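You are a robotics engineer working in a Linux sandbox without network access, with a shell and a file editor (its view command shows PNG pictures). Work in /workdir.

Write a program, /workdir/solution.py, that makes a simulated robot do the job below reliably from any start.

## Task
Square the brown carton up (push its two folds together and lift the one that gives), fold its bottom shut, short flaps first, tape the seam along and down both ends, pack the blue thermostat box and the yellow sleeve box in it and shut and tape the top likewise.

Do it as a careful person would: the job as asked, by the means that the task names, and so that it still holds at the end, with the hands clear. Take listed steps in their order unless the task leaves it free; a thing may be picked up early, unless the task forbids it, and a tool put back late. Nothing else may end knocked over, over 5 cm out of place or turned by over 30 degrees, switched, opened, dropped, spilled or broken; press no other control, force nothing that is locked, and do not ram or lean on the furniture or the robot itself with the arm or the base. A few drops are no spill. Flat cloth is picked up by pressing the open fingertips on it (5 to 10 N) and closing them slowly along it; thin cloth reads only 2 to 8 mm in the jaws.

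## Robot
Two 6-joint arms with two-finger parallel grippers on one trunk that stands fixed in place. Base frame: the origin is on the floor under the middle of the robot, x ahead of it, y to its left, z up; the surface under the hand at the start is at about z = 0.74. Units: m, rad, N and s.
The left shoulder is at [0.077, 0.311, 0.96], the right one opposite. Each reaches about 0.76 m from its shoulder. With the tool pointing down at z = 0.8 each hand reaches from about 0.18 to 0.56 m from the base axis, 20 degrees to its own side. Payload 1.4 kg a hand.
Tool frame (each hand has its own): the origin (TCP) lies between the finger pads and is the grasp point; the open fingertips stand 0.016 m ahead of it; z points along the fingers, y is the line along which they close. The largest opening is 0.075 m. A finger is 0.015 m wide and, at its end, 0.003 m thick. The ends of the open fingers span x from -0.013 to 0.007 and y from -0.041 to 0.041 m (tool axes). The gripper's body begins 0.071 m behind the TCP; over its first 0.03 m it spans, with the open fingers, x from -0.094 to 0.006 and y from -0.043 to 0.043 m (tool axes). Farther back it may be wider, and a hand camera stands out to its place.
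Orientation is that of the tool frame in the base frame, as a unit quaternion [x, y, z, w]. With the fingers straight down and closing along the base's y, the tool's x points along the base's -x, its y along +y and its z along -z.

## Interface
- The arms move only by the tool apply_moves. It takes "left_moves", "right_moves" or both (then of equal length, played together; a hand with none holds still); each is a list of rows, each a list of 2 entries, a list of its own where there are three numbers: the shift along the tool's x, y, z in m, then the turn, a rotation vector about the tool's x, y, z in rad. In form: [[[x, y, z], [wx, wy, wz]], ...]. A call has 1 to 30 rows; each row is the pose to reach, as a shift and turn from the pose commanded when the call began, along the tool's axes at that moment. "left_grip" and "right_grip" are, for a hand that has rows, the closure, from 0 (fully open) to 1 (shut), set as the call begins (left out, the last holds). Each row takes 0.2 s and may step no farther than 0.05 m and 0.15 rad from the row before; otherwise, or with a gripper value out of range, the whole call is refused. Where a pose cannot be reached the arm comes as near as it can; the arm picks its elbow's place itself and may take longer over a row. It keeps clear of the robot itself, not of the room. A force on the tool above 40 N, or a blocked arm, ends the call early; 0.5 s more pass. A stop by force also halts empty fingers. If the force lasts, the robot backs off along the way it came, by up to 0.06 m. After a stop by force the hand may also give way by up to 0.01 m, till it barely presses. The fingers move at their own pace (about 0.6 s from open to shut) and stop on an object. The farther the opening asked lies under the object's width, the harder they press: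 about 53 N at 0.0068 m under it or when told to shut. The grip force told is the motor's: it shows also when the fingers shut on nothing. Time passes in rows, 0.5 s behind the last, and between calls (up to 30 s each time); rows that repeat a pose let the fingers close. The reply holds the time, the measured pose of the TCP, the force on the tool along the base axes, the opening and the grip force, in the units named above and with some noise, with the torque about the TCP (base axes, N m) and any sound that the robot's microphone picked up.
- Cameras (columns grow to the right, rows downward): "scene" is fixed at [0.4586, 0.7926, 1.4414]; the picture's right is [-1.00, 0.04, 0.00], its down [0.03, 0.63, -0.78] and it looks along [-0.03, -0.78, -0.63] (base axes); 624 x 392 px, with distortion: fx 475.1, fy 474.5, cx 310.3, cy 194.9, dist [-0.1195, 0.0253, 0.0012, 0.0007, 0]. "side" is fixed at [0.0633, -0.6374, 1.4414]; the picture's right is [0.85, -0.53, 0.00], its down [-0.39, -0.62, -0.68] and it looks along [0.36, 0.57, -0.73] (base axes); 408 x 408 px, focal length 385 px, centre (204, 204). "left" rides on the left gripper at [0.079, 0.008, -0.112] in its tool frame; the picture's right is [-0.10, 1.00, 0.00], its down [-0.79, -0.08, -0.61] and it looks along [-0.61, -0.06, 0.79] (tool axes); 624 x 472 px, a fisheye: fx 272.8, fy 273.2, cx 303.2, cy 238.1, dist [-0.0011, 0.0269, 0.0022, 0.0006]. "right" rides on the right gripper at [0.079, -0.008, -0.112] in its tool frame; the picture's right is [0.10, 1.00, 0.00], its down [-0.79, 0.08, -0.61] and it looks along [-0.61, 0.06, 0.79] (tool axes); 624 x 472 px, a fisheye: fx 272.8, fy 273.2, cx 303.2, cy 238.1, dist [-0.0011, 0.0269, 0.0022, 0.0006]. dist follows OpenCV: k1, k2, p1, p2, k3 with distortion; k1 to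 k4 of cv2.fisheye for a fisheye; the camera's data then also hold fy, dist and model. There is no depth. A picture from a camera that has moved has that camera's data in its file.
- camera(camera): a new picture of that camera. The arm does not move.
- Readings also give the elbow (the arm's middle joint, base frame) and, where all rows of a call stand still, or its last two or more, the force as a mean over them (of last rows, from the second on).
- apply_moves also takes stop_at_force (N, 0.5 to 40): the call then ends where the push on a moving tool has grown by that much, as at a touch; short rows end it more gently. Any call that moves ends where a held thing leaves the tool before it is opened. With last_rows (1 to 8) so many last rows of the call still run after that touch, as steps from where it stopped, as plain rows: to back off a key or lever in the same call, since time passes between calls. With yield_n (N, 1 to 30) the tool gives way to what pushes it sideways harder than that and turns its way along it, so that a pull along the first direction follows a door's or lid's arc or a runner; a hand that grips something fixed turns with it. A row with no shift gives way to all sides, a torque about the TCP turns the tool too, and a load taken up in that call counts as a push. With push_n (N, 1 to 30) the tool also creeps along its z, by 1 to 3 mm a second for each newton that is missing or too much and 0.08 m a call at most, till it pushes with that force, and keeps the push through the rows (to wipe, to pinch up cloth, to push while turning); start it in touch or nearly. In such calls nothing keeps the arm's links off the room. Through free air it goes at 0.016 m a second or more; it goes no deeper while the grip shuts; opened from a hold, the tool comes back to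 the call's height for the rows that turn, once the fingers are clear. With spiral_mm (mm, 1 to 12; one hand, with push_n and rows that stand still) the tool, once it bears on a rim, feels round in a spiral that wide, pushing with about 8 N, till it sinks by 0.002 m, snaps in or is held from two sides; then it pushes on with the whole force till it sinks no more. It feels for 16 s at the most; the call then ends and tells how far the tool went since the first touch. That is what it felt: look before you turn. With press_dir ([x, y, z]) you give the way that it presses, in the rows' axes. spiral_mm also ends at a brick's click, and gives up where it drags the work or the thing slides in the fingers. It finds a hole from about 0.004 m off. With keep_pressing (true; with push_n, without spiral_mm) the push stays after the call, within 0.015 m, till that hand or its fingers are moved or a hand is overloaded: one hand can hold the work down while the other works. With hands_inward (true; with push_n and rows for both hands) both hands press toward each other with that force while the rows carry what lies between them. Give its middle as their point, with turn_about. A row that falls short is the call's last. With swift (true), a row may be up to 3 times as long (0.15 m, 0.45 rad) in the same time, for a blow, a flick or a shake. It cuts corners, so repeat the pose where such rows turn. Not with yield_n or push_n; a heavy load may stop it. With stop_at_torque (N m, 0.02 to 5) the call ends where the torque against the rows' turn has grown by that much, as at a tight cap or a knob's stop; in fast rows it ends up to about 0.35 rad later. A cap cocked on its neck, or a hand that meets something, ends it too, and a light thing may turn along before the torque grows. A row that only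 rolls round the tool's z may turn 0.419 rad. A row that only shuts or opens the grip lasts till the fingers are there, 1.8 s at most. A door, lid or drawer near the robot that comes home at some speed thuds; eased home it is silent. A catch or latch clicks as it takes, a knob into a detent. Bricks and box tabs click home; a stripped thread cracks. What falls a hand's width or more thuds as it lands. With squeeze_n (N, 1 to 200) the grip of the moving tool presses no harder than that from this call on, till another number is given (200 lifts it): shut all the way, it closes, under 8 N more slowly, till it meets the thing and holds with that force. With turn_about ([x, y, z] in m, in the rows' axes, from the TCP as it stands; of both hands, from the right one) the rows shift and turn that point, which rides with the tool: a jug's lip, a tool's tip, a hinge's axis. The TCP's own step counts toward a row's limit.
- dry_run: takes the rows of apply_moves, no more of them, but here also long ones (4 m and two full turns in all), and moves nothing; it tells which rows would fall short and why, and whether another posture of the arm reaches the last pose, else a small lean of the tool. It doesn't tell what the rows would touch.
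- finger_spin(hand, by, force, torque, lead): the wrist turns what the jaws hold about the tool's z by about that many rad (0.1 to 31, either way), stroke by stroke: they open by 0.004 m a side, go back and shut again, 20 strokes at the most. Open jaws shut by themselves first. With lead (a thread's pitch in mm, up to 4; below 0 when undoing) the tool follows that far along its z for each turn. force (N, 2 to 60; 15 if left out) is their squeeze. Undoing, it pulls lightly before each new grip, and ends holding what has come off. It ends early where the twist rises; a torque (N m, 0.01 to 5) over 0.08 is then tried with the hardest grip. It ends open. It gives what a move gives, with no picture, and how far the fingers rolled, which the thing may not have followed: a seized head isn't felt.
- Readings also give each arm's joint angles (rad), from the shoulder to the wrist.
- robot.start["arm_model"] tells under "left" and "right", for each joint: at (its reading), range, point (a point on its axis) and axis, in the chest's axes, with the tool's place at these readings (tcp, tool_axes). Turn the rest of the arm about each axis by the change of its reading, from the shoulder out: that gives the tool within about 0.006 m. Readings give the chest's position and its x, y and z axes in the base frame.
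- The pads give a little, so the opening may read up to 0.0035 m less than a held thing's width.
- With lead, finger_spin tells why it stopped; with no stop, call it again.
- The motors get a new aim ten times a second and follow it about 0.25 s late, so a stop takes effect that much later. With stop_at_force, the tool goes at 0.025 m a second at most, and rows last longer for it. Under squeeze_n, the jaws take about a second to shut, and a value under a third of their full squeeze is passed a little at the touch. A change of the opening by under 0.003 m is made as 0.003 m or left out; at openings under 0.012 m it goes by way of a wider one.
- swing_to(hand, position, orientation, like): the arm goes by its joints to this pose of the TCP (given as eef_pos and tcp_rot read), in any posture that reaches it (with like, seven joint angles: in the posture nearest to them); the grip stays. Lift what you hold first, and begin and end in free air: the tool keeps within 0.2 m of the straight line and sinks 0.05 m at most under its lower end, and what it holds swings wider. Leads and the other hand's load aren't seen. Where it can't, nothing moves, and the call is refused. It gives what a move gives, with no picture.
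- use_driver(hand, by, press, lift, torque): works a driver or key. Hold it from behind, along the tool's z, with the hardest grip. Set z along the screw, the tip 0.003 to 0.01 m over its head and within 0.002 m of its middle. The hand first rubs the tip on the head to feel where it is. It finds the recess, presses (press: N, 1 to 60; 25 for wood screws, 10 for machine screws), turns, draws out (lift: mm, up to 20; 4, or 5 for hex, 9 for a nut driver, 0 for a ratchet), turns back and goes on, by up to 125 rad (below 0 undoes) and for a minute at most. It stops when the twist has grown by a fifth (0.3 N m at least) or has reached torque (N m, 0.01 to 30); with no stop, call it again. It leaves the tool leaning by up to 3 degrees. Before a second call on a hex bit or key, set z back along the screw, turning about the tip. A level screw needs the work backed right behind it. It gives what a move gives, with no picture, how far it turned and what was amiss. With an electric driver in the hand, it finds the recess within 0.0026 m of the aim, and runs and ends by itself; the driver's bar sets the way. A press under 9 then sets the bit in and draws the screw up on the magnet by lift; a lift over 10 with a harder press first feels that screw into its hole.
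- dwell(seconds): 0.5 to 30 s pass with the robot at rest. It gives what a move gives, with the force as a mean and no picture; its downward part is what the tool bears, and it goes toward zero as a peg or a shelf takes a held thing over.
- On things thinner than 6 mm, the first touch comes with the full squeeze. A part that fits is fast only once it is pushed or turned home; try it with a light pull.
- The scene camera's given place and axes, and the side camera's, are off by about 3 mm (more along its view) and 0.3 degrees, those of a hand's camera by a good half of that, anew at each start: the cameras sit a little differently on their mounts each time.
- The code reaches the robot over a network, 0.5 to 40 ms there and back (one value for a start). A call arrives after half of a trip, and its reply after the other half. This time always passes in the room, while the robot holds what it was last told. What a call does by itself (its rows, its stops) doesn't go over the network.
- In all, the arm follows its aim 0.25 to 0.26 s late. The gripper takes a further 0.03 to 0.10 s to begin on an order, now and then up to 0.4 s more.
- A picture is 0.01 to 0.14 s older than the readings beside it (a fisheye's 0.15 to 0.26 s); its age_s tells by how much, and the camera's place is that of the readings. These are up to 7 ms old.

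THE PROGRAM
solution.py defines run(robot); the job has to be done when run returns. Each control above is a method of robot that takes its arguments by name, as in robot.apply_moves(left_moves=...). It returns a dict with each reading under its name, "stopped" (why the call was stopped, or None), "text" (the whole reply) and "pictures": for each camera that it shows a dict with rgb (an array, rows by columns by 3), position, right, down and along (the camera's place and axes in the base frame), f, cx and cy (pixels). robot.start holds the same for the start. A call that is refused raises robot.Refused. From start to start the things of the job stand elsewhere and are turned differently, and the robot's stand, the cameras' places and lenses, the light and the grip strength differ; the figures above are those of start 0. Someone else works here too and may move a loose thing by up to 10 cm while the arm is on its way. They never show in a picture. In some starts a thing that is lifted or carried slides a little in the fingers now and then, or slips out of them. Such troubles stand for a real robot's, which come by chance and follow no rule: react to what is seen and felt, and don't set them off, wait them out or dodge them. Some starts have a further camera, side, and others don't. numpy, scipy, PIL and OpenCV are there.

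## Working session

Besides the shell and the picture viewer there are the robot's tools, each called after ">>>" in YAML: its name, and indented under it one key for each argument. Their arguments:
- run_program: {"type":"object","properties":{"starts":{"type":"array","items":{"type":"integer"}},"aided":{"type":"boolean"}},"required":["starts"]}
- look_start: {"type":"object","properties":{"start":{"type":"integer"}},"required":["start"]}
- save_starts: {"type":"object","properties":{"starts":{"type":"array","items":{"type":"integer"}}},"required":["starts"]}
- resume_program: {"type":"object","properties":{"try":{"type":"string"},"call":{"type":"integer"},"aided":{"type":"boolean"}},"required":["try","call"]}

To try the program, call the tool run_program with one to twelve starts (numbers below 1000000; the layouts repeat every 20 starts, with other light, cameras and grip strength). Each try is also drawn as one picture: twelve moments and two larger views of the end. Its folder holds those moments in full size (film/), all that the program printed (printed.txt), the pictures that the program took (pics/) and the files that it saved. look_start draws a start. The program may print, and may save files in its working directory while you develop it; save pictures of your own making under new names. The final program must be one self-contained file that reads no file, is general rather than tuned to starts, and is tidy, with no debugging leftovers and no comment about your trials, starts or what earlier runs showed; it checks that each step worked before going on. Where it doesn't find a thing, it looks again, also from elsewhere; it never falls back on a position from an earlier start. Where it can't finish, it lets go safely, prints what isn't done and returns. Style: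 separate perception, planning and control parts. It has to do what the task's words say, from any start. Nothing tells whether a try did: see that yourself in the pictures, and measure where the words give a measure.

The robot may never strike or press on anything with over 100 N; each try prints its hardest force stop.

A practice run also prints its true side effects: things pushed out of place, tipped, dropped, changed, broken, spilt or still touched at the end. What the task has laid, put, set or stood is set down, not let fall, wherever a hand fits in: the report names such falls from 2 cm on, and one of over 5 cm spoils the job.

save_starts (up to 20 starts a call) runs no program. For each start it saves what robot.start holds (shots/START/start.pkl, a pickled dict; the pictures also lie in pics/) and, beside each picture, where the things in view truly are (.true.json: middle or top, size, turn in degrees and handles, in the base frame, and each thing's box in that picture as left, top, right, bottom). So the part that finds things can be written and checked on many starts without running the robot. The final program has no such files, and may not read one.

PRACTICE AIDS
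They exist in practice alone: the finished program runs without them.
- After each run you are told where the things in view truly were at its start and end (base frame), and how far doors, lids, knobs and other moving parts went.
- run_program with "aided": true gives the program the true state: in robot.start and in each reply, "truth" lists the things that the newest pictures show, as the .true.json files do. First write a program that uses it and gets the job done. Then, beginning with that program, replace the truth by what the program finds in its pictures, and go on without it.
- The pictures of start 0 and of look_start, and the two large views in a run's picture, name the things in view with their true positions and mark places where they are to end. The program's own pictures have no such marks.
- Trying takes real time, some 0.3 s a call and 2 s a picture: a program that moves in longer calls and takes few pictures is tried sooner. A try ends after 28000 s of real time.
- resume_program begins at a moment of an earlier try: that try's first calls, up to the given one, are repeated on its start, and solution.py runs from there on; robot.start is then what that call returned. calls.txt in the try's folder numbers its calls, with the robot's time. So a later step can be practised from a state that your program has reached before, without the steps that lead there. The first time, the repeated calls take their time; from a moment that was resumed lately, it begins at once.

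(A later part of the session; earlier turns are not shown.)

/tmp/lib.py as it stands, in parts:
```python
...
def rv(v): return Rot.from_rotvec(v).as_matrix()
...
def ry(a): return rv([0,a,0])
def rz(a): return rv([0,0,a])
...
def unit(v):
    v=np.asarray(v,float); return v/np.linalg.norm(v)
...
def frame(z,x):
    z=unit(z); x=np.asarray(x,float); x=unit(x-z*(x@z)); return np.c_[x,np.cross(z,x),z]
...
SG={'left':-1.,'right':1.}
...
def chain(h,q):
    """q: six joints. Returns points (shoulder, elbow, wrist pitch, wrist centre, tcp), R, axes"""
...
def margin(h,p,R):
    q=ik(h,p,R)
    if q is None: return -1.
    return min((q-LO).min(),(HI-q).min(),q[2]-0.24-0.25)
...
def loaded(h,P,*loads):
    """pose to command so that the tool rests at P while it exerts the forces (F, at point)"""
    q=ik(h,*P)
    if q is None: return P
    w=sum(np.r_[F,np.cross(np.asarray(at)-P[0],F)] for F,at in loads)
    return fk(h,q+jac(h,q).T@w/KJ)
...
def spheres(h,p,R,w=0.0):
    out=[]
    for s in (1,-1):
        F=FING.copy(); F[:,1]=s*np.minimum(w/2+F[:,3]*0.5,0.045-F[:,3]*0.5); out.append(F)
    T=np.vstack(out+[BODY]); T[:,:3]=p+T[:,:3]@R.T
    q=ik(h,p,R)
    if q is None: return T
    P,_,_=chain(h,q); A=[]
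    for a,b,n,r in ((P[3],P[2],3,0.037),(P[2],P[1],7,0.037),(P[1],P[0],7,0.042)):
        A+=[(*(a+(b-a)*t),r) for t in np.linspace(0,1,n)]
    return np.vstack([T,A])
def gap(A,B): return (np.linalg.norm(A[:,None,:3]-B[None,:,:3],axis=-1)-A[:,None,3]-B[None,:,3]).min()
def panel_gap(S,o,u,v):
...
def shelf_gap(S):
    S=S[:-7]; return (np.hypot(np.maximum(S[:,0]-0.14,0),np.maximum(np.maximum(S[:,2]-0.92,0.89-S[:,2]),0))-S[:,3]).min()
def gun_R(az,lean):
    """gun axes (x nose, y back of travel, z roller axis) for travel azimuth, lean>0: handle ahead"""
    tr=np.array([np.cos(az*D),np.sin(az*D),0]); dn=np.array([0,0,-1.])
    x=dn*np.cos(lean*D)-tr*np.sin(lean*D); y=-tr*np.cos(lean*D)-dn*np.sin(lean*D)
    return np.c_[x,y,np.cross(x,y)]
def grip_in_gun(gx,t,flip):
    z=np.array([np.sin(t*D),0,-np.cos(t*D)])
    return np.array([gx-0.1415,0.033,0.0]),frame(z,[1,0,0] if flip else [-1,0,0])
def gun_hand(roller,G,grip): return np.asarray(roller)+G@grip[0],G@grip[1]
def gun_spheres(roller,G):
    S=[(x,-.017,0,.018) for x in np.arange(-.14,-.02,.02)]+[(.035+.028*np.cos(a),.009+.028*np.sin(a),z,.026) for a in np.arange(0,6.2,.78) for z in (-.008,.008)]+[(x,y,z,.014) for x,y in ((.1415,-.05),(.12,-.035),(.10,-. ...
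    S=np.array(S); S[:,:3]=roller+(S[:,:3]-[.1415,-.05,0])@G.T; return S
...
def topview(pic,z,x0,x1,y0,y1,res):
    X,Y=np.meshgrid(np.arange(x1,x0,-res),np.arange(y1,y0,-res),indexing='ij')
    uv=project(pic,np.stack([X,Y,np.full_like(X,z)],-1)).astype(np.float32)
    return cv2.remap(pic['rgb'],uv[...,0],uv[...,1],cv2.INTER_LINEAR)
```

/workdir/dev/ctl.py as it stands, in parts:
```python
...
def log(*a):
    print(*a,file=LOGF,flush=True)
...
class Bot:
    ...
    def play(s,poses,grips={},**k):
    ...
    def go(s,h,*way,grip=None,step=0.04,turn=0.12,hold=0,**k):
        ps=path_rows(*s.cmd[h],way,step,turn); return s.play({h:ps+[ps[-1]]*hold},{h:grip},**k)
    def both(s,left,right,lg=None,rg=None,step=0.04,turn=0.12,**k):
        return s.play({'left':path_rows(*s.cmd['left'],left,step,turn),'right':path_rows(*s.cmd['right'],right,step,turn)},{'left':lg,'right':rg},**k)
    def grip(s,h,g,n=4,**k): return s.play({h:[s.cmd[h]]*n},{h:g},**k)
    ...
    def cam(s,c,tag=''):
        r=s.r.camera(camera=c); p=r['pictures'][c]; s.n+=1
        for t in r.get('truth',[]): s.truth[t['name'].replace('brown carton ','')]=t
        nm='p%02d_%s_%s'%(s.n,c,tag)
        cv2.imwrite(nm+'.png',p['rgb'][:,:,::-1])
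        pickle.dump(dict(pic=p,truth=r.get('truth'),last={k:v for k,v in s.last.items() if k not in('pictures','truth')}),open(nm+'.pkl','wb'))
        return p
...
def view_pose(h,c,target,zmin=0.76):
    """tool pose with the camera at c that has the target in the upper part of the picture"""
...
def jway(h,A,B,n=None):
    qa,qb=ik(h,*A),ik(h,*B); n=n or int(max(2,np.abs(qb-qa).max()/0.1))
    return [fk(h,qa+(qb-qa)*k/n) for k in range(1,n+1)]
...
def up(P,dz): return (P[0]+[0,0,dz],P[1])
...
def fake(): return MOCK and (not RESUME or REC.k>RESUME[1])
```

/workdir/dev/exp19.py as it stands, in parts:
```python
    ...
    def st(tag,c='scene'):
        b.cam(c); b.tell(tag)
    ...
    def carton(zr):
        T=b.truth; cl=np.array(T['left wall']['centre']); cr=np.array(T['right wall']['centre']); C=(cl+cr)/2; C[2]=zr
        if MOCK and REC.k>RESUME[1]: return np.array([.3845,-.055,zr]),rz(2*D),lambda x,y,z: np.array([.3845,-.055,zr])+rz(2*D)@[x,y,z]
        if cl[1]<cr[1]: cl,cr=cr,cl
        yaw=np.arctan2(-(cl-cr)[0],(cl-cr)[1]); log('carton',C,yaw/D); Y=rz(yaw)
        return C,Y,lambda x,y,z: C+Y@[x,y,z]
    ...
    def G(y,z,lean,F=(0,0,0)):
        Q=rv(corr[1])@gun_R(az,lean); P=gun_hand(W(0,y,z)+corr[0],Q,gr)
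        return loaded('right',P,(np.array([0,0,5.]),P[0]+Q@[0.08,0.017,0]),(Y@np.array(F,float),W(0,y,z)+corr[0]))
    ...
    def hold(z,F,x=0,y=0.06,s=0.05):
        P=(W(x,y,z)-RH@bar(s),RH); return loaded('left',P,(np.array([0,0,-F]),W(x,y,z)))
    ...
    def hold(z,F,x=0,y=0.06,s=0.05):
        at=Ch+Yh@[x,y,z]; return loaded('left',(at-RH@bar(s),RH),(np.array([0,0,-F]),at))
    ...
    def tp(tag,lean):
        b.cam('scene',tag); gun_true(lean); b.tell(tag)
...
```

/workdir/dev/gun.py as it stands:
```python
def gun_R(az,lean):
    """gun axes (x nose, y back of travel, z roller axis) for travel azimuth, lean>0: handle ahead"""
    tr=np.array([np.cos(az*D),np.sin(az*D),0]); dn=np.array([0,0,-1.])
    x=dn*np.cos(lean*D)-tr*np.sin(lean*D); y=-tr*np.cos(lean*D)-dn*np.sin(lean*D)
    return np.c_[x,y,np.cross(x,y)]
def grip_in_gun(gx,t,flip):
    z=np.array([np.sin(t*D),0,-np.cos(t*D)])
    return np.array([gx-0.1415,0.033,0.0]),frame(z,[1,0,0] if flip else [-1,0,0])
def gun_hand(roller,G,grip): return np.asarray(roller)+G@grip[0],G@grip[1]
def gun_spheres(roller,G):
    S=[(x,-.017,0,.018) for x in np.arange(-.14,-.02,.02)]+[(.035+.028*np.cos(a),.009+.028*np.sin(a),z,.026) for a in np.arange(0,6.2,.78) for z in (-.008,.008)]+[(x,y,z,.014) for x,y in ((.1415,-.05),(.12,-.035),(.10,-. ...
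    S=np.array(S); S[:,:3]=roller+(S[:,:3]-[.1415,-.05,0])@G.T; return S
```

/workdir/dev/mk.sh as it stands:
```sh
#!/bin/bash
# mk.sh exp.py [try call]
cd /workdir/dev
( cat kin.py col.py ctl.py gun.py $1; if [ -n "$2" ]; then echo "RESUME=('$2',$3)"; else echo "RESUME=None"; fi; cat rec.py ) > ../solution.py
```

View /workdir/v/a.png

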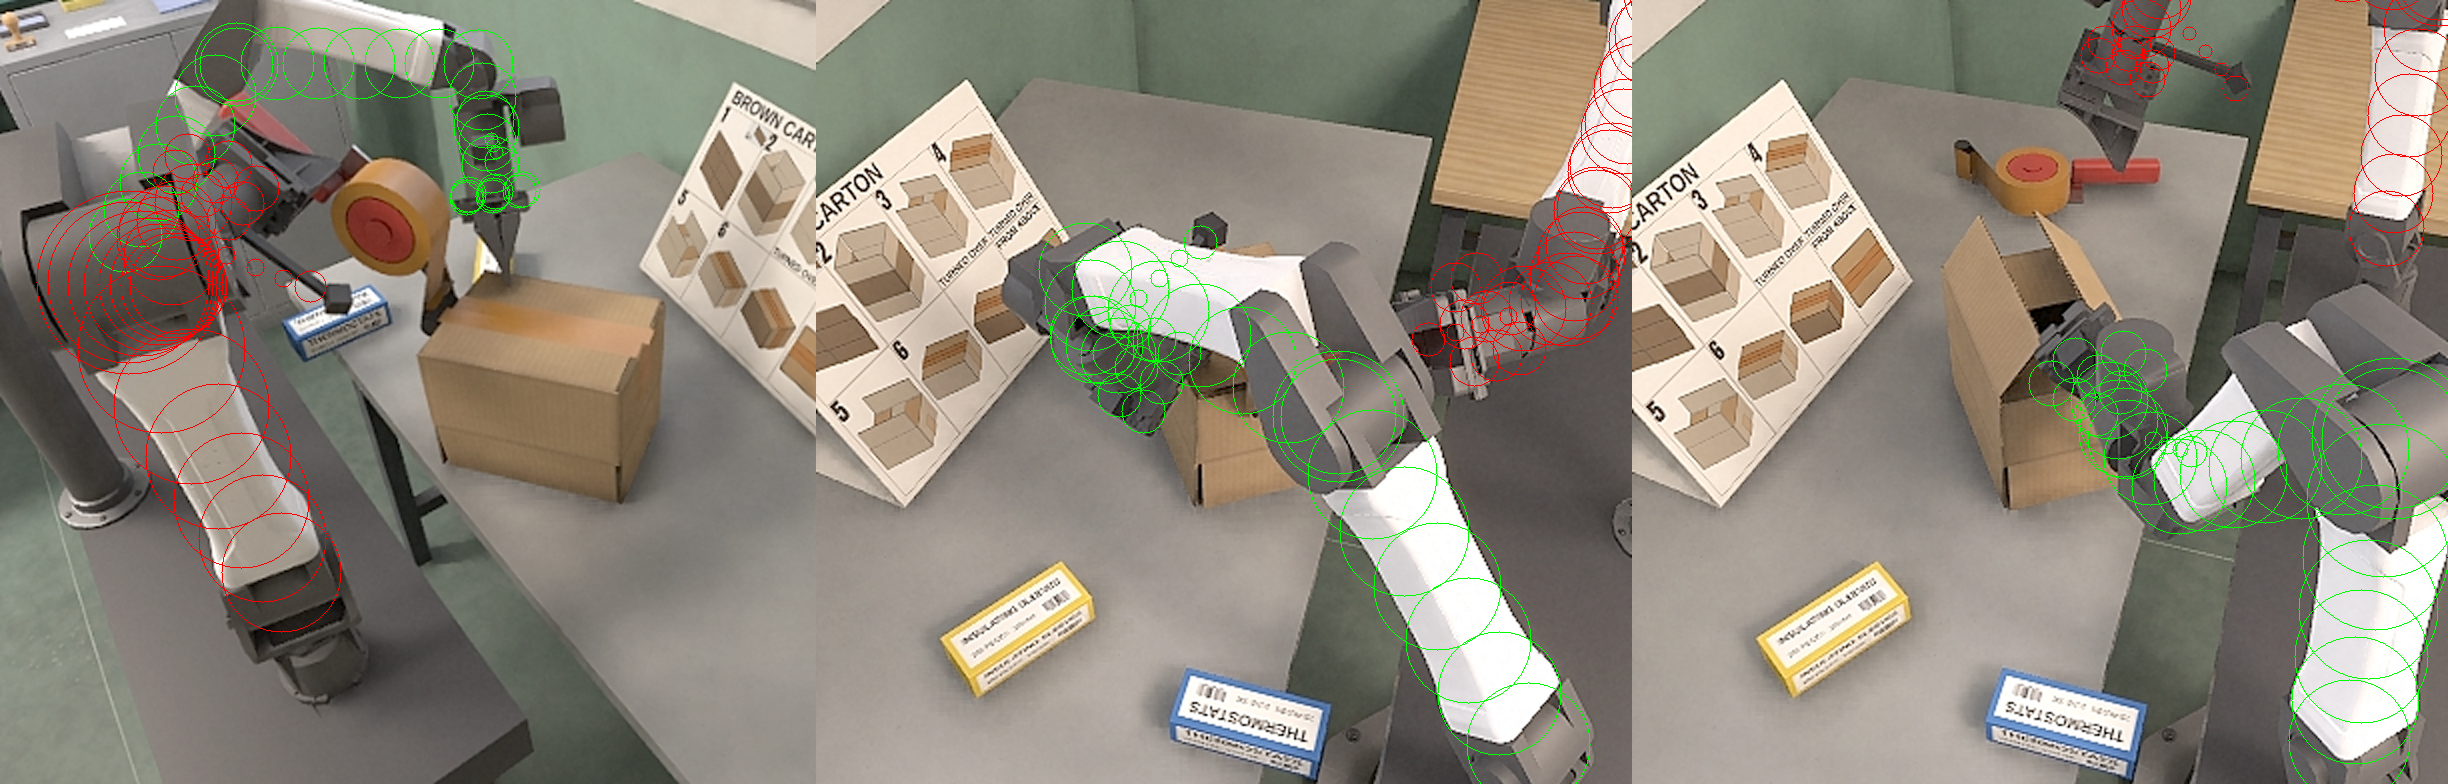

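```bash
cd /workdir/dev; python3 - <<'E'
s=open('col.py').read()
a=s.index("    P,_,_=chain(h,q); A=[]"); b=s.index("def gap(")
s=s[:a]+'''    P,_,ax=chain(h,q); A=[]; side=ax[1]; u=unit(P[2]-P[1]); f=rv(side*np.arctan2(.06,.245))@u; n=np.cross(f,side)
    K=P[1]+f*.06+n*.06; fw=np.cross(side,unit(P[2]-P[3]))
    for a,b,m,r in ((P[3],P[3]+fw*.05,2,.03),(P[3],P[2],3,0.037),(P[2],K,6,0.034),(K+side*.018,P[1]+side*.018,3,.04),(K-side*.018,P[1]-side*.018,3,.04),(P[1],P[0],7,0.042)):
        A+=[(*(a+(b-a)*t),r) for t in np.linspace(0,1,m)]
    return np.vstack([T,A])
'''+s[b:]
open('col.py','w').write(s)
E
cat kin.py col.py gun.py cam.py > /tmp/lib.py; cat >> /tmp/lib.py <<'E'
def dirv(az,el): return np.array([np.cos(az*D)*np.cos(el*D),np.sin(az*D)*np.cos(el*D),-np.sin(el*D)])
def tip(P,R): return (np.asarray(P,float)-R@[0.0,0,0.016],R)
def bar(s): return np.array([-.013,0,.016])+s*np.array([-.681,0,-.732])
E
cat > /tmp/s1.py <<'E'
exec(open('/tmp/lib.py').read())
import itertools,sys
zr=float(sys.argv[1]); res=[]
ph1=[(-.15,.05,10),(-.13,-.06,10),(-.12,.015,10),(-.05,.015,5),(-0.0,.015,0)]; ph2=[(.03,.015,15),(.06,.015,35),(.09,.015,55),(.12,.005,55),(.12,-.055,55),(.14,-.055,35),(.14,.03,35)]
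for xc,yc,yaw in itertools.product((.37,.39,.41,.43),(-.08,-.12,-.16,-.20),(20,30,40,50,60)):
  Y=rz(yaw*D); az=90+yaw; C=np.array([xc,yc,zr])
  for t in (0,20):
    gr=grip_in_gun(-0.062,t,True); S={}; mr=9; sh=9
    for k,ph in enumerate((ph1,ph2)):
        S[k]=[]
        for y,z,l in ph:
            Q=gun_R(az,l); ro=C+Y@[0,y,z]; P=gun_hand(ro,Q,gr); mr=min(mr,margin('right',*P)); h=spheres('right',*P,0.022)
            S[k].append(np.vstack([gun_spheres(ro,Q),h])); sh=min(sh,shelf_gap(np.vstack([gun_spheres(ro,Q),h])))
    if mr<0.08 or sh<0.01: continue
    S1=np.vstack(S[0][-1:]); S2=np.vstack(S[1])
    bh=(-9,);bk=(-9,)
    for a in (-140,-130,-120,-110,-100,-90,-80):
        rel=a-yaw
        if abs(np.cos(rel*D))>0.7:
            R=frame(dirv(a,57),[0,0,1]); m=min(margin('left',C+Y@[0,.06,z]-R@bar(.05),R) for z in (0,.075))
            if m>0:
                g=gap(spheres('left',C+Y@[0,.06,0]-R@bar(.05),R),S1); sc=min(g/0.03,m/0.1)
                if sc>bh[0]: bh=(sc,a,round(g,3),round(m,2))
        for el,roll in ((55,0),(55,25),(55,50),(45,50),(40,80)):
            R=frame(dirv(a,el),[0,0,1])@rz(-roll*D); P=(C+Y@[.055,.06,0]-R@bar(0),R); m=margin('left',*P)
            if m<=0: continue
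            g=gap(spheres('left',*P),S2); sc=min(g/0.03,m/0.1)
            if sc>bk[0]: bk=(sc,a,el,roll,round(g,3),round(m,2))
    res.append((round(min(bh[0],bk[0],sh/.03,mr/.15),2),xc,yc,yaw,t,round(mr,2),round(sh,3),bh[1:],bk[1:]))
for r in sorted(res,key=lambda r:-r[0])[:14]: print(*[x if not isinstance(x,tuple) else ' '.join(map(str,x))+' |' for x in r])
E
python3 /tmp/s1.py .9165 > /tmp/o1 & python3 /tmp/s1.py .841; wait; echo; cat /tmp/o1
```

```text
0.14 0.41 -0.16 30 20 0.39 0.014 -130 0.02 0.08 | -110 55 0 0.004 0.23 |
0.02 0.41 -0.12 30 20 0.38 0.014 -130 0.02 0.23 | -100 55 0 0.0 0.1 |
-0.09 0.43 -0.16 30 20 0.44 0.028 -120 0.014 0.19 | -100 55 0 -0.003 0.04 |
-0.11 0.41 -0.08 30 20 0.37 0.014 -130 0.02 0.28 | -100 55 0 -0.003 0.2 |
-0.27 0.43 -0.12 30 20 0.42 0.028 -130 0.02 0.11 | -100 55 0 -0.008 0.12 |
-0.35 0.43 -0.08 30 20 0.4 0.028 -130 0.02 0.19 | -100 55 0 -0.01 0.22 |
-0.57 0.39 -0.12 20 20 0.27 0.024 -140 0.02 0.07 | -100 55 0 -0.017 0.08 |
-0.72 0.39 -0.2 20 20 0.29 0.024 -120 0.006 0.13 | -110 55 0 -0.022 0.14 |
-0.74 0.41 -0.16 20 20 0.31 0.032 -120 0.006 0.23 | -100 55 0 -0.022 0.02 |
-0.76 0.39 -0.16 20 20 0.28 0.024 -130 0.014 0.2 | -120 55 0 -0.023 0.38 |
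-0.76 0.41 -0.12 20 20 0.3 0.032 -130 0.014 0.19 | -100 55 0 -0.023 0.11 |
-0.9 0.43 -0.16 20 20 0.35 0.039 -120 0.006 0.1 | -100 55 0 -0.027 0.05 |
-1.07 0.43 -0.12 20 20 0.33 0.039 -130 0.014 0.05 | -100 55 0 -0.032 0.13 |
-1.26 0.39 -0.08 20 20 0.26 0.024 -140 0.02 0.14 | -110 55 0 -0.038 0.4 |

0.29 0.37 -0.08 40 0 0.49 0.027 -120 0.02 0.26 | -120 55 25 0.009 0.13 |
0.29 0.37 -0.08 40 20 0.37 0.05 -120 0.02 0.26 | -120 55 25 0.009 0.13 |
0.29 0.37 -0.12 60 0 0.14 0.025 -120 0.014 0.13 | -140 45 50 0.009 0.03 |
0.29 0.37 -0.12 60 20 0.47 0.042 -120 0.014 0.13 | -140 45 50 0.009 0.03 |
0.29 0.39 -0.12 40 0 0.45 0.037 -120 0.02 0.22 | -120 55 25 0.009 0.06 |
0.29 0.39 -0.12 40 20 0.41 0.05 -120 0.02 0.22 | -120 55 25 0.009 0.06 |
0.29 0.41 -0.12 40 0 0.45 0.049 -120 0.02 0.16 | -120 55 25 0.009 0.08 |
0.29 0.41 -0.12 40 20 0.46 0.051 -120 0.02 0.16 | -120 55 25 0.009 0.08 |
0.28 0.37 -0.08 50 0 0.43 0.025 -120 0.018 0.23 | -140 55 50 0.008 0.07 |
0.28 0.37 -0.08 50 20 0.45 0.05 -120 0.018 0.23 | -140 55 50 0.008 0.07 |
0.28 0.39 -0.08 40 0 0.49 0.037 -120 0.02 0.27 | -120 55 25 0.008 0.15 |
0.28 0.39 -0.08 40 20 0.41 0.05 -120 0.02 0.27 | -120 55 25 0.008 0.15 |
0.27 0.37 -0.12 40 0 0.45 0.027 -120 0.02 0.18 | -120 55 25 0.009 0.03 |
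0.27 0.37 -0.12 40 20 0.36 0.05 -120 0.02 0.18 | -120 55 25 0.009 0.03 |
```

```bash
cd /workdir/dev; cat > /tmp/s1.py <<'E'
exec(open('/tmp/lib.py').read())
import itertools,sys
mode=sys.argv[1]
ph1=[(-.15,.05,10),(-.13,-.06,10),(-.12,.015,10),(-.05,.015,5),(-0.0,.015,0)]; phm=[(.03,.015,15),(.06,.015,35)]; ph2=[(.09,.015,53),(.12,.005,53),(.12,-.055,53),(.135,-.055,35),(.135,.03,35)]
if mode=='I': G,H='right','left'; grid=itertools.product((.38,.40,.42),(-.10,-.13,-.16,-.19),(25,30,35,40,50)); grips=[(0,1),(20,1),(35,1)]; AZ=range(-140,-70,10)
else: G,H='left','right'; grid=itertools.product((.36,.39,.42),(-.15,-.10,-.05,0,.05),(-70,-60,-50,-40,-30)); grips=[(t,f) for t in (-20,0,20) for f in (0,1)]; AZ=range(20,170,15)
out={.9165:[],.841:[]}
for xc,yc,yaw in grid:
 for zr in out:
  Y=rz(yaw*D); az=90+yaw; C=np.array([xc,yc,zr])
  for t,f in grips:
    gr=grip_in_gun(-0.062,t,f); S={}; sh=9
    PP=[[(C+Y@[0,y,z],gun_R(az,l)) for y,z,l in ph] for ph in (ph1,phm,ph2)]
    mr=min(margin(G,*gun_hand(ro,Q,gr)) for ph in PP for ro,Q in ph)
    if mr<0.08: continue
    for k,ph in enumerate(PP):
        S[k]=[np.vstack([gun_spheres(ro,Q),spheres(G,*gun_hand(ro,Q,gr),0.022)]) for ro,Q in ph]; sh=min(sh,*[shelf_gap(s) for s in S[k]])
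    if sh<0.01: continue
    S1=np.vstack(S[0][::2]); S2=np.vstack(S[2][::2]+S[2][1:2])
    bh=(-9,);bk=(-9,)
    for a in AZ:
        rel=a-yaw
        if abs(np.cos(rel*D))>0.7:
            R=frame(dirv(a,57),[0,0,1]); m=min(margin(H,C+Y@[0,.07,z]-R@bar(.05),R) for z in (0,.075))
            if m>0.05:
                g=gap(spheres(H,C+Y@[0,.07,0]-R@bar(.05),R),S1); sc=min(g/0.04,m/0.1)
                if sc>bh[0]: bh=(sc,a,round(g,3),round(m,2))
        for kx,ky in ((.04,.05),(.04,0)):
            R=frame(dirv(a,58),[0,0,1]); P=(C+Y@[kx,ky,0]-R@bar(0),R); m=margin(H,*P)
            if m<=0.05: continue
            g=gap(spheres(H,*P),S2); sc=min(g/0.04,m/0.1)
            if sc>bk[0]: bk=(sc,a,ky,round(g,3),round(m,2))
    out[zr].append((round(min(bh[0],bk[0],sh/.04,mr/.15),2),xc,yc,yaw,t,f,round(mr,2),round(sh,3),bh[1:],bk[1:]))
for zr in out:
  print(mode,zr)
  for r in sorted(out[zr],key=lambda r:-r[0])[:9]: print(*[x if not isinstance(x,tuple) else ' '.join(map(str,x))+' |' for x in r])
E
python3 /tmp/s1.py II > /tmp/o1 & python3 /tmp/s1.py I; wait; echo; cat /tmp/o1
```

```text
I 0.9165
0.72 0.42 -0.1 50 0 1 0.42 0.055 -110 0.03 0.07 | -110 0 0.039 0.25 |
0.72 0.42 -0.1 50 20 1 0.61 0.055 -110 0.03 0.07 | -110 0 0.039 0.25 |
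0.72 0.42 -0.1 50 35 1 0.28 0.075 -110 0.03 0.07 | -110 0 0.039 0.25 |
0.68 0.38 -0.1 50 0 1 0.41 0.03 -120 0.027 0.21 | -120 0 0.054 0.2 |
0.68 0.38 -0.1 50 20 1 0.49 0.054 -120 0.027 0.21 | -120 0 0.054 0.2 |
0.68 0.38 -0.1 50 35 1 0.41 0.071 -120 0.027 0.21 | -120 0 0.054 0.2 |
0.68 0.38 -0.13 50 0 1 0.3 0.03 -120 0.027 0.15 | -110 0 0.058 0.16 |
0.68 0.38 -0.13 50 20 1 0.48 0.054 -120 0.027 0.15 | -110 0 0.058 0.16 |
0.68 0.38 -0.13 50 35 1 0.4 0.071 -120 0.027 0.15 | -110 0 0.058 0.16 |
I 0.841
0.33 0.42 -0.19 35 20 1 0.49 0.016 -120 0.027 0.17 | -110 0.05 0.013 0.13 |
0.18 0.42 -0.16 35 20 1 0.48 0.016 -130 0.028 0.13 | -110 0.05 0.007 0.19 |
0.08 0.42 -0.1 35 20 1 0.46 0.016 -130 0.028 0.27 | -100 0.05 0.003 0.1 |
-0.02 0.42 -0.13 35 20 1 0.47 0.016 -130 0.028 0.22 | -110 0.05 -0.001 0.25 |
-0.17 0.42 -0.19 30 20 1 0.45 0.026 -120 0.023 0.17 | -110 0.05 -0.007 0.14 |
-0.17 0.42 -0.19 30 35 1 0.38 0.018 -120 0.023 0.17 | -110 0.05 -0.007 0.14 |
-0.23 0.4 -0.1 25 20 1 0.33 0.022 -140 0.028 0.12 | -100 0.05 -0.009 0.08 |
-0.25 0.42 -0.1 30 20 1 0.41 0.026 -130 0.03 0.25 | -100 0.05 -0.01 0.11 |
-0.34 0.42 -0.16 30 20 1 0.43 0.026 -130 0.03 0.11 | -110 0.05 -0.014 0.2 |

II 0.9165
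0.58 0.36 0 -70 0 1 0.39 0.025 110 0.023 0.18 | 110 0 0.066 0.44 |
0.57 0.36 -0.05 -70 0 1 0.49 0.025 110 0.023 0.2 | 110 0 0.066 0.44 |
0.4 0.39 -0.05 -70 0 1 0.44 0.049 110 0.016 0.06 | 110 0 0.066 0.37 |
0.38 0.36 0 -60 0 1 0.5 0.035 110 0.015 0.19 | 125 0 0.065 0.23 |
0.38 0.36 0 -60 20 1 0.29 0.035 110 0.015 0.19 | 125 0 0.065 0.23 |
0.14 0.36 -0.1 -70 0 1 0.58 0.025 95 0.005 0.15 | 110 0 0.066 0.37 |
0.03 0.39 -0.1 -70 -20 1 0.08 0.049 95 0.001 0.18 | 110 0 0.066 0.3 |
0.03 0.39 -0.1 -70 0 1 0.31 0.049 95 0.001 0.18 | 110 0 0.066 0.3 |
-0.08 0.36 -0.05 -60 0 1 0.61 0.035 110 -0.003 0.22 | 125 0 0.065 0.2 |
II 0.841
0.58 0.39 0 -70 0 1 0.33 0.036 110 0.023 0.26 | 110 0 0.066 0.47 |
0.58 0.39 0.05 -70 0 1 0.2 0.036 110 0.023 0.07 | 110 0 0.066 0.34 |
0.44 0.39 -0.05 -70 0 1 0.43 0.036 110 0.018 0.37 | 110 0 0.066 0.61 |
0.41 0.36 0.05 -60 0 1 0.17 0.019 110 0.016 0.1 | 125 0 0.065 0.49 |
0.41 0.36 0.05 -60 20 1 0.23 0.019 110 0.016 0.1 | 125 0 0.065 0.49 |
0.37 0.36 0 -60 0 1 0.32 0.019 125 0.015 0.18 | 125 0 0.065 0.48 |
0.37 0.36 0 -60 20 1 0.29 0.019 125 0.015 0.18 | 125 0 0.065 0.48 |
0.33 0.42 -0.05 -70 0 1 0.25 0.066 110 0.013 0.22 | 110 0 0.066 0.54 |
0.19 0.39 0 -60 0 1 0.38 0.049 110 0.008 0.24 | 125 0 0.065 0.37 |
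```

```bash
cd /workdir/dev; cat > /tmp/s5.py <<'E'
exec(open('/tmp/lib.py').read())
import sys
zr=float(sys.argv[1]); XM=float(sys.argv[2]); L=52
ph1=[(-.15,.05,10),(-.13,-.06,10),(-.12,.015,10),(-0.01,.015,0)]; ph2=[(.09,.015,L),(.12,.005,L),(.12,-.05,L),(.13,-.05,35)]
def ev(v,show=False):
    xc,yc,yaw,t,gx,a,el,roll,kx,ky,ah=v
    Y=rz(yaw*D); az=90+yaw; C=np.array([xc,yc,zr]); gr=grip_in_gun(gx,t,True)
    PP=[(C+Y@[0,y,z],gun_R(az,l)) for y,z,l in ph1+ph2]
    mr=min(margin('right',*gun_hand(ro,Q,gr)) for ro,Q in PP)
    if mr<0: return -5+mr
    S=[np.vstack([gun_spheres(ro,Q),spheres('right',*gun_hand(ro,Q,gr),0.022)]) for ro,Q in PP[3:]]
    sh=min(shelf_gap(s) for s in S)
    R=frame(dirv(ah,57),[0,0,1]); mh=min(margin('left',C+Y@[0,.065,z]-R@bar(.05),R) for z in (0,.075)); gh=gap(spheres('left',C+Y@[0,.065,0]-R@bar(.05),R),S[0])
    R=frame(dirv(a,el),[0,0,1])@rz(-roll*D); P=(C+Y@[kx,ky,0]-R@bar(0),R); mk=margin('left',*P); s=spheres('left',*P); S2=np.vstack(S[1:]); gk=gap(s,S2)
    low=(s[s[:,3]>.015][:,2]-s[s[:,3]>.015][:,3]).min()-zr
    sc=[mr/.15,sh/.035,mh/.1,gh/.025,mk/.1,gk/.035,abs(np.cos((ah-yaw)*D))/.75,low/.008]
    if show:
        d=np.linalg.norm(s[:,None,:3]-S2[None,:,:3],axis=-1)-s[:,None,3]-S2[None,:,3]; i,j=np.unravel_index(d.argmin(),d.shape)
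        print(np.round(v,3),'\n  mr %.2f sh %.3f mh %.2f gh %.3f mk %.2f gk %.3f'%(mr,sh,mh,gh,mk,gk),s[i],S2[j])
    return min(sc)+0.02*np.minimum(sc,2).mean()
lo=np.array([.36,-.25,10,-10,-.11,-150,30,-60,.0,-.03,-150]); hi=np.array([XM,0,60,35,-.055,-60,70,90,.06,.08,-80])
rng=np.random.default_rng(0); m=np.array([XM,-.15,36,15,-.062,-110,58,0,.04,.04,-120]); sd=(hi-lo)*.15
for it in range(22):
    V=np.clip(m+sd*rng.standard_normal((50,11)),lo,hi); V[0]=m; f=np.array([ev(v) for v in V]); e=V[np.argsort(-f)[:10]]; m=e.mean(0); sd=.7*sd+.3*e.std(0)*1.2
print(zr,XM,round(ev(e[0],True),2))
E
(python3 /tmp/s5.py .841 .41; python3 /tmp/s5.py .841 .44) > /tmp/o1 & python3 /tmp/s5.py .9165 .41;  python3 /tmp/s5.py .841 .47; wait; cat /tmp/o1
```

```text
[   0.395   -0.07    55.405   18.99    -0.095 -101.965   51.478  -17.67     0.056   -0.027 -117.532] 
  mr 0.56 sh 0.079 mh 0.23 gh 0.031 mk 0.49 gk 0.071 [0.2412 0.192  1.1431 0.04  ] [0.1554 0.0958 1.1308 0.018 ]
0.9165 0.41 0.22
[   0.467   -0.085   46.196   30.16    -0.061 -100.449   54.503   -6.845    0.059    0.035 -121.798] 
  mr 0.59 sh 0.035 mh 0.25 gh 0.032 mk 0.34 gk 0.036 [0.2429 0.2227 1.0885 0.042 ] [0.2346 0.1374 1.0453 0.018 ]
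0.841 0.47 1.03
[   0.41    -0.141   27.5     10.885   -0.069 -105.58    51.464    1.459    0.06     0.059 -124.88 ] 
  mr 0.47 sh 0.028 mh 0.32 gh 0.029 mk 0.17 gk 0.025 [ 0.4334 -0.0534  0.8691  0.0096] [ 0.3862 -0.0518  0.856   0.014 ]
0.841 0.41 0.75
[   0.438   -0.114   37.116   12.284   -0.057  -98.538   54.092   -5.898    0.06     0.046 -130.258] 
  mr 0.60 sh 0.030 mh 0.13 gh 0.032 mk 0.21 gk 0.031 [ 0.4526 -0.034   0.8689  0.0096] [ 0.3995 -0.03    0.856   0.014 ]
0.841 0.44 0.89
```

```bash
cd /workdir/dev; cat > /tmp/s6.py <<'E'
exec(open('/tmp/lib.py').read())
import pickle
ims=[]
for k in range(20):
    s=pickle.load(open(f'/workdir/shots/{k}/start.pkl','rb')); pic=s['pictures']['scene']
    im=topview(pic,.74,.05,.85,-.8,.45,.0026)[:,:,::-1].copy()
    for x in (.2,.4,.5,.6): cv2.line(im,(0,int((.85-x)/.0026)),(im.shape[1],int((.85-x)/.0026)),(0,255,255) if x!=.5 else (0,0,255),1)
    for y in (0,-.3): cv2.line(im,(int((.45-y)/.0026),0),(int((.45-y)/.0026),im.shape[0]),(0,255,255),1)
    cv2.putText(im,str(k),(4,20),0,.7,(255,255,0),2); ims.append(im)
cv2.imwrite('/workdir/v/a.png',np.vstack([np.hstack(ims[i:i+4]) for i in range(0,20,4)]))
E
python3 /tmp/s6.py
```

```text
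(no output)
```

View /workdir/v/a.png

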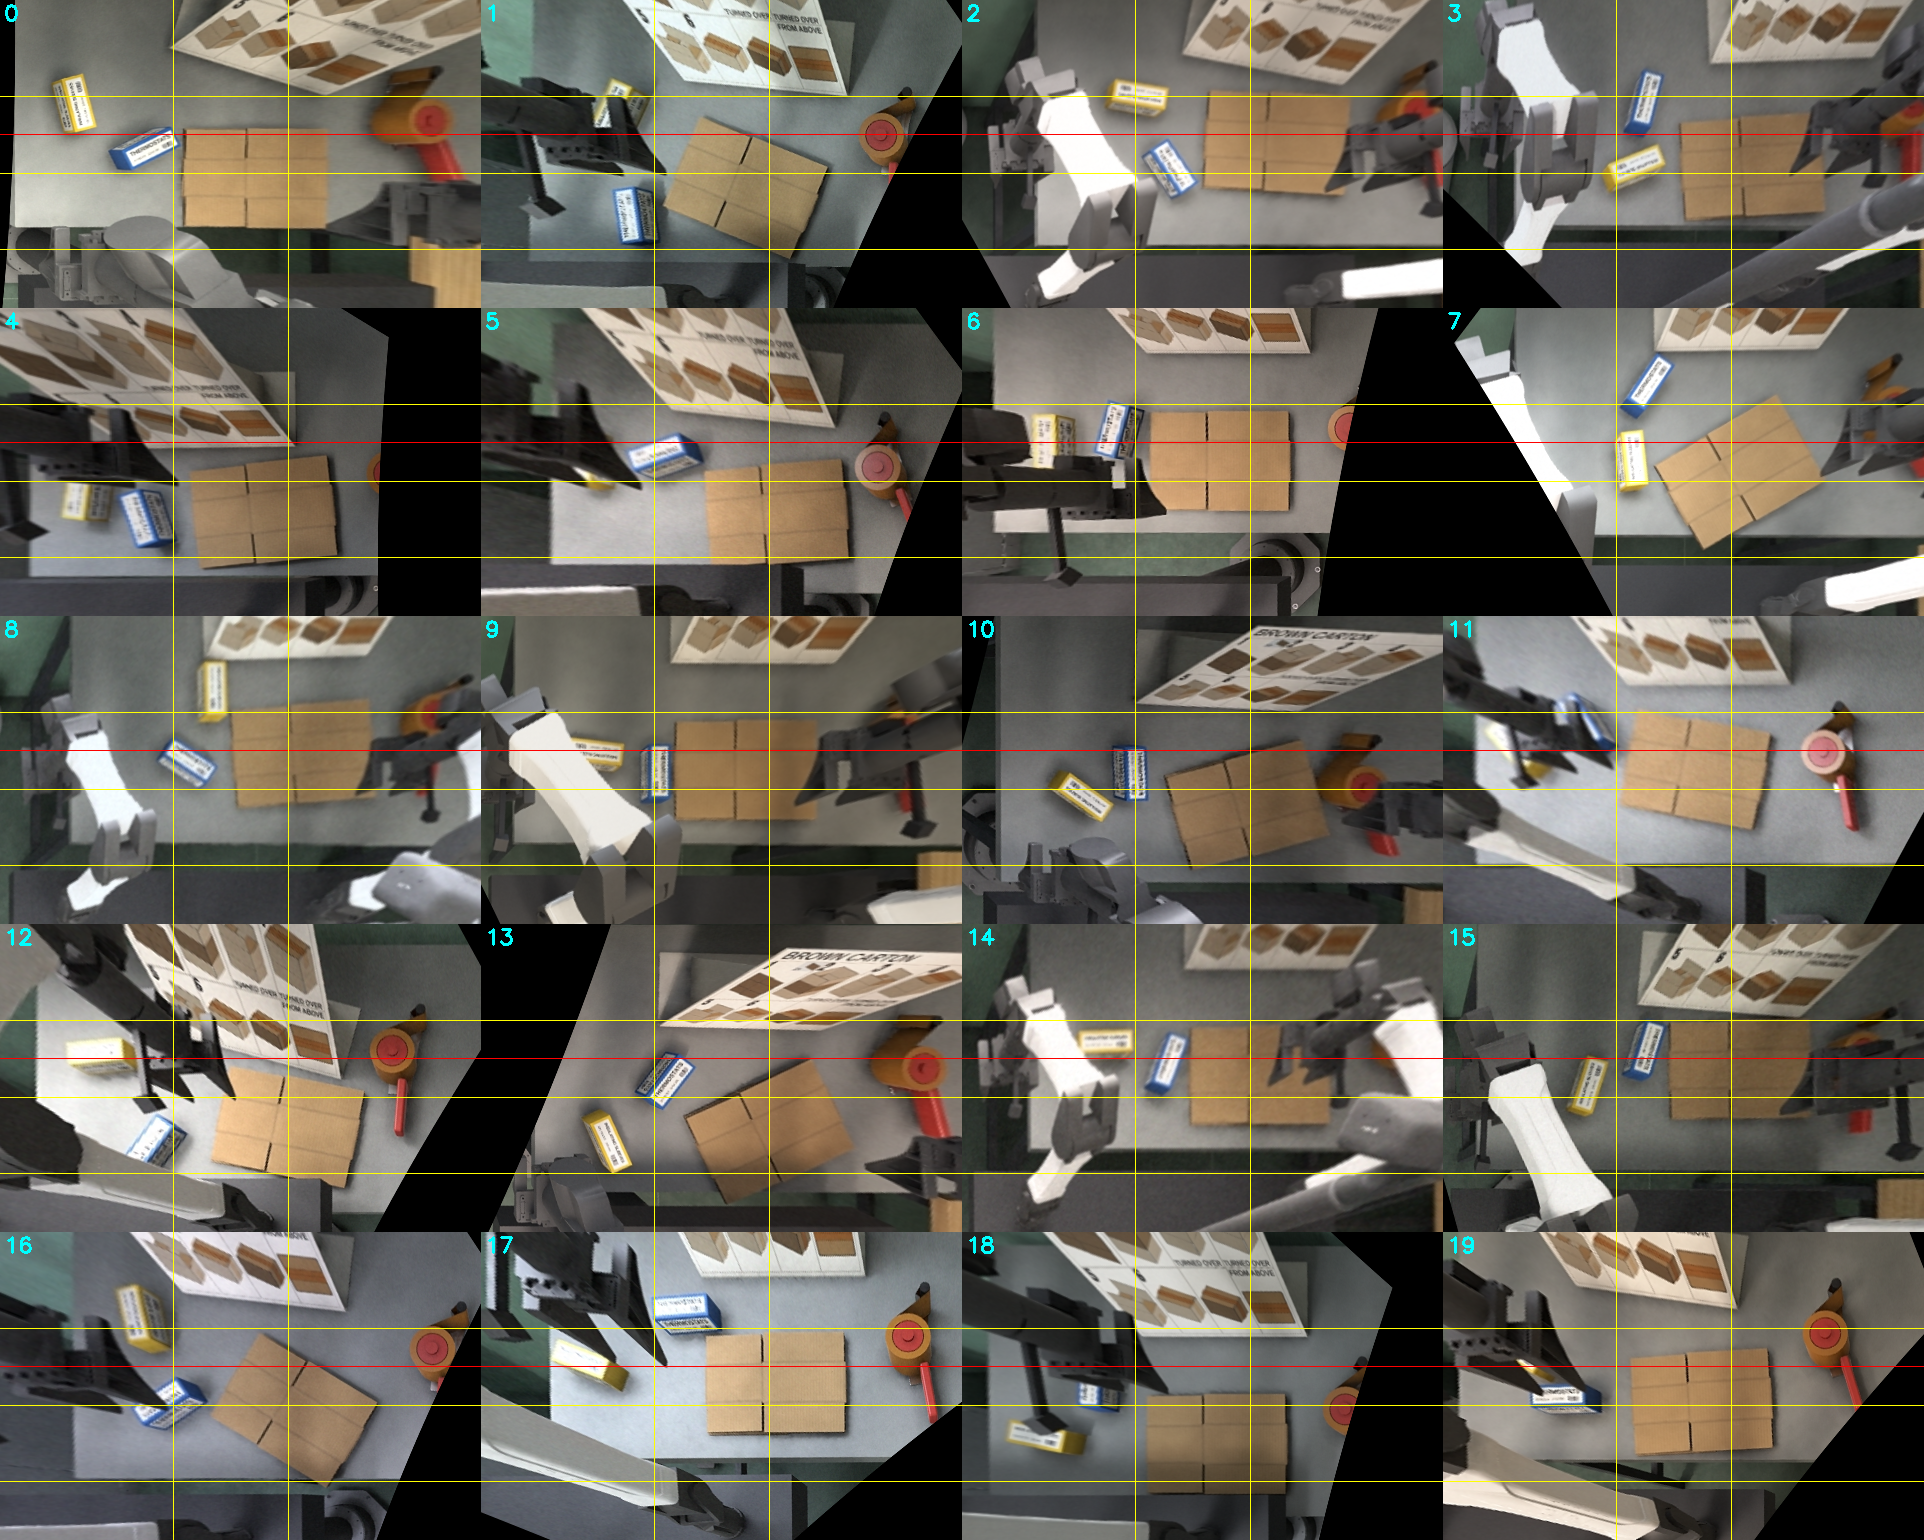

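```bash
cd /workdir/dev
cp /tmp/s5.py opt_tape.py; cat > /tmp/s7.py <<'E'
exec(open('/tmp/lib.py').read())
def hand(h,c,g,psi,yaw=0,up=1):
    s=SG[h]; Q=rz(yaw*D)@ry(-psi*D); R=Q@frame([0,s*np.cos(g*D),-np.sin(g*D)],[0,0,up])
    return tip(np.array(c)+rz(yaw*D)@[0,-s*.105,0],R)
for xc in (.33,.36,.39):
  for g in (35,45,55):
    for h in ('left',):
        row=[]
        for psi in range(-45,106,15):
            z=.87 if psi<60 else .825
            P=hand(h,[xc,0,z],g,psi); S=spheres(h,*P,.05); row.append('%5.2f/%3d/%3d'%(margin(h,*P),1000*shelf_gap(S),1000*((S[:,2]-S[:,3]).min()-.74)))
        print(xc,g,*row)
for yaw in (20,35,50):
  for c in ([.40,-.10,.87],[.37,-.08,.87]):
    print(yaw,c,[[ (g,round(margin(h,*hand(h,c,g,psi,yaw)),2)) for g in (45,60,75)] for h,psi in (('left',0),('right',0),('right',30))])
E
python3 /tmp/s7.py | sed 's/np.float64//g'
```

```text
0.33 35  0.31/144/ 84  0.38/141/ 89  0.37/141/ 96  0.36/140/104  0.36/128/ 96  0.37/ 95/ 89  0.24/ 60/ 84 -0.11/ 27/ 36 -0.55/ 23/ 35 -0.89/ 43/ 34 -1.14/ 75/ 13
0.33 45  0.20/155/ 95  0.35/149/102  0.32/144/111  0.31/140/119  0.30/124/111  0.31/ 98/102  0.18/ 55/ 95 -0.19/  2/ 44 -0.71/ -2/ 39 -1.06/ 30/ 34 -1.28/ 64/  6
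0.33 55  0.09/163/103  0.31/156/110  0.27/148/117  0.25/140/125  0.24/121/117  0.24/100/110  0.14/ 59/103 -0.22/-17/ 51 -0.85/-20/ 43 -1.20/ 23/ 34 -1.38/ 46/  0
0.36 35  0.22/174/ 84  0.39/171/ 89  0.38/171/ 96  0.37/169/104  0.37/158/ 96  0.38/122/ 89  0.37/ 87/ 84  0.06/ 57/ 36 -0.37/ 50/ 35 -0.72/ 64/ 34 -0.99/ 92/ 13
0.36 45  0.11/185/ 95  0.36/179/102  0.34/174/111  0.33/169/119  0.32/154/111  0.33/121/102  0.30/ 78/ 95 -0.00/ 32/ 44 -0.51/ 22/ 39 -0.88/ 44/ 34 -1.12/ 82/  6
0.36 55 -0.00/193/103  0.31/186/110  0.29/178/117  0.27/169/125  0.26/151/117  0.27/124/110  0.26/ 77/103 -0.02/ 11/ 51 -0.62/ -1/ 43 -1.01/ 32/ 34 -1.23/ 71/  0
0.39 35  0.12/204/ 84  0.40/201/ 89  0.39/201/ 96  0.38/199/104  0.38/187/ 96  0.39/150/ 89  0.41/116/ 84  0.19/ 88/ 36 -0.22/ 79/ 35 -0.57/ 88/ 34 -0.84/113/ 12
0.39 45  0.01/208/ 95  0.32/209/102  0.35/204/111  0.34/199/119  0.34/184/111  0.35/147/102  0.37/104/ 95  0.14/ 62/ 44 -0.33/ 50/ 39 -0.71/ 65/ 34 -0.97/ 99/  5
0.39 55 -0.11/204/103  0.22/216/110  0.31/208/117  0.29/199/125  0.28/181/117  0.29/149/110  0.32/ 99/103  0.13/ 41/ 51 -0.43/ 25/ 43 -0.83/ 47/ 34 -1.08/ 89/  0
20 [0.4, -0.1, 0.87] [[(45, (-0.57)), (60, (-0.53)), (75, (-0.55))], [(45, (0.14)), (60, (0.3)), (75, (0.4))], [(45, (0.63)), (60, (0.84)), (75, (0.85))]]
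20 [0.37, -0.08, 0.87] [[(45, (-0.56)), (60, (-0.53)), (75, (-0.56))], [(45, (0.28)), (60, (0.41)), (75, (0.48))], [(45, (0.62)), (60, (0.85)), (75, (0.79))]]
35 [0.4, -0.1, 0.87] [[(45, (-0.95)), (60, (-0.94)), (75, (-0.94))], [(45, (-0.42)), (60, (-0.03)), (75, (0.2))], [(45, (0.24)), (60, (0.65)), (75, (0.94))]]
35 [0.37, -0.08, 0.87] [[(45, (-0.97)), (60, (-0.96)), (75, (-0.96))], [(45, (-0.1)), (60, (0.13)), (75, (0.3))], [(45, (0.4)), (60, (0.77)), (75, (1.03))]]
50 [0.4, -0.1, 0.87] [[(45, (-0.84)), (60, (-0.82)), (75, (-0.83))], [(45, -1.0), (60, -1.0), (75, (-0.1))], [(45, -1.0), (60, (0.25)), (75, (0.68))]]
50 [0.37, -0.08, 0.87] [[(45, (-0.79)), (60, (-0.77)), (75, (-0.78))], [(45, -1.0), (60, (-0.29)), (75, (0.09))], [(45, (-0.09)), (60, (0.41)), (75, (0.78))]]
```

```bash
cd /workdir/dev; head -n -2 exp19.py > exp21.py; cat >> exp21.py <<'E'
    b.go('right',G(0.1195,-.05,36,(0,-4,0)),step=0.004,turn=0.04); tp('cut',36)
    # live from 188
    b.go('right',G(0.14,-.04,33),step=0.01)
    b.go('left',hold(0.004,0,0.05,0.065,0),hold(0.05,0,0.07,0.08,0),step=0.015); b.go('right',G(0.14,.04,20),G(0.05,.05,10),G(-0.16,.05,10),step=0.02)
    p,R=park; J('right',(p+[0,0,0.2],R)); b.go('right',(p+[0,0,0.03],R),step=0.02); b.go('right',(p+[0,0,0.01],R),step=0.005); b.grip('right',0); b.go('right',(p+[0,0,0.15],R)); b.cam('right'); log(b.truth['red tape gun'])
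    b.go('left',up(b.cmd['left'],0.03)); J('left',view_pose('left',W(0,0.27,0.03),W(0,0.105,-0.03))); b.cam('left'); b.cam('scene')
    C,Y,W=carton(zr)
    if fake(): C,Y=np.array([.405,-.124,zr]),rz(39*D)
    def sq(h,c,yaw,psi,F,out=0,g=40,upc=1,dz=0,yy=0):
        s=SG[h]; Q=rz(yaw*D)@ry(-psi*D); R=rz(yy*D)@Q@frame([0,s*np.cos(g*D),-np.sin(g*D)],[0,0,upc]); n=rz(yaw*D)@[0,s,0]
        at=np.array(c)-n*(0.105+0.004+out); return loaded(h,tip(at,R),(n*F,at))
    def drag(h,c,yaw,F,out=0):
        return sq(h,c,yaw,0,F,out,35,-1) if h=='left' else sq(h,c,yaw,35,F,out,55,1)
    c0=C+[0,0,-0.05]; y0=np.arctan2(Y[1,0],Y[0,0])/D; c1=np.array([.385,-0.0,c0[2]])
    b.both(*[jway(h,b.cmd[h],drag(h,c0,y0,0,0.04)) for h in SG],1,1); b.cam('left'); b.cam('right')
    b.both(*[[drag(h,c0,y0,0,0.005),drag(h,c0,y0,4)] for h in SG],step=0.006); st('squeeze','scene')
    b.play({h:[drag(h,c0+(c1-c0)*f,y0*(1-f),4) for f in np.linspace(0,1,16)] for h in SG}); st('dragged','scene')
    b.both(*[[drag(h,c1,0,0,0.04)] for h in SG],step=0.008); st('off','scene')
E
./mk.sh exp21.py 037_start19 188; python3 mock.py 19 | sed -n '/live/,$p' | grep -v -E "roller|tip|@"
```

```text
======== live from call 188
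{'name': 'red tape gun', 'centre': [0.299, 0.017, 1.001], 'size': [0.307, 0.125, 0.058], 'yaw': -53.0, 'tilt': 90, 'foot_top_z': [0.844, 1.157], 'handles': [[0.255, 0.076, 1.06]]}
LOW MARGIN left -0.03547074472810752 [ 0.4155 -0.0096  1.017 ] [0.4428 0.7925 0.7735 1.5714 0.9949 1.5785]
view 0.2
```

```bash
cd /workdir/dev; sed -i "s/b.go('left',up(b.cmd\['left'\],0.03)); J('left',view_pose/b.go('left',hold(0.05,0,0.07,0.2,0)); J('left',view_pose/" exp21.py; ./mk.sh exp21.py 037_start19 188; python3 mock.py 19 | sed -n '/live/,$p' | grep -v -E "roller|tip|@|name"
```

```text
======== live from call 188
view 0.2
```

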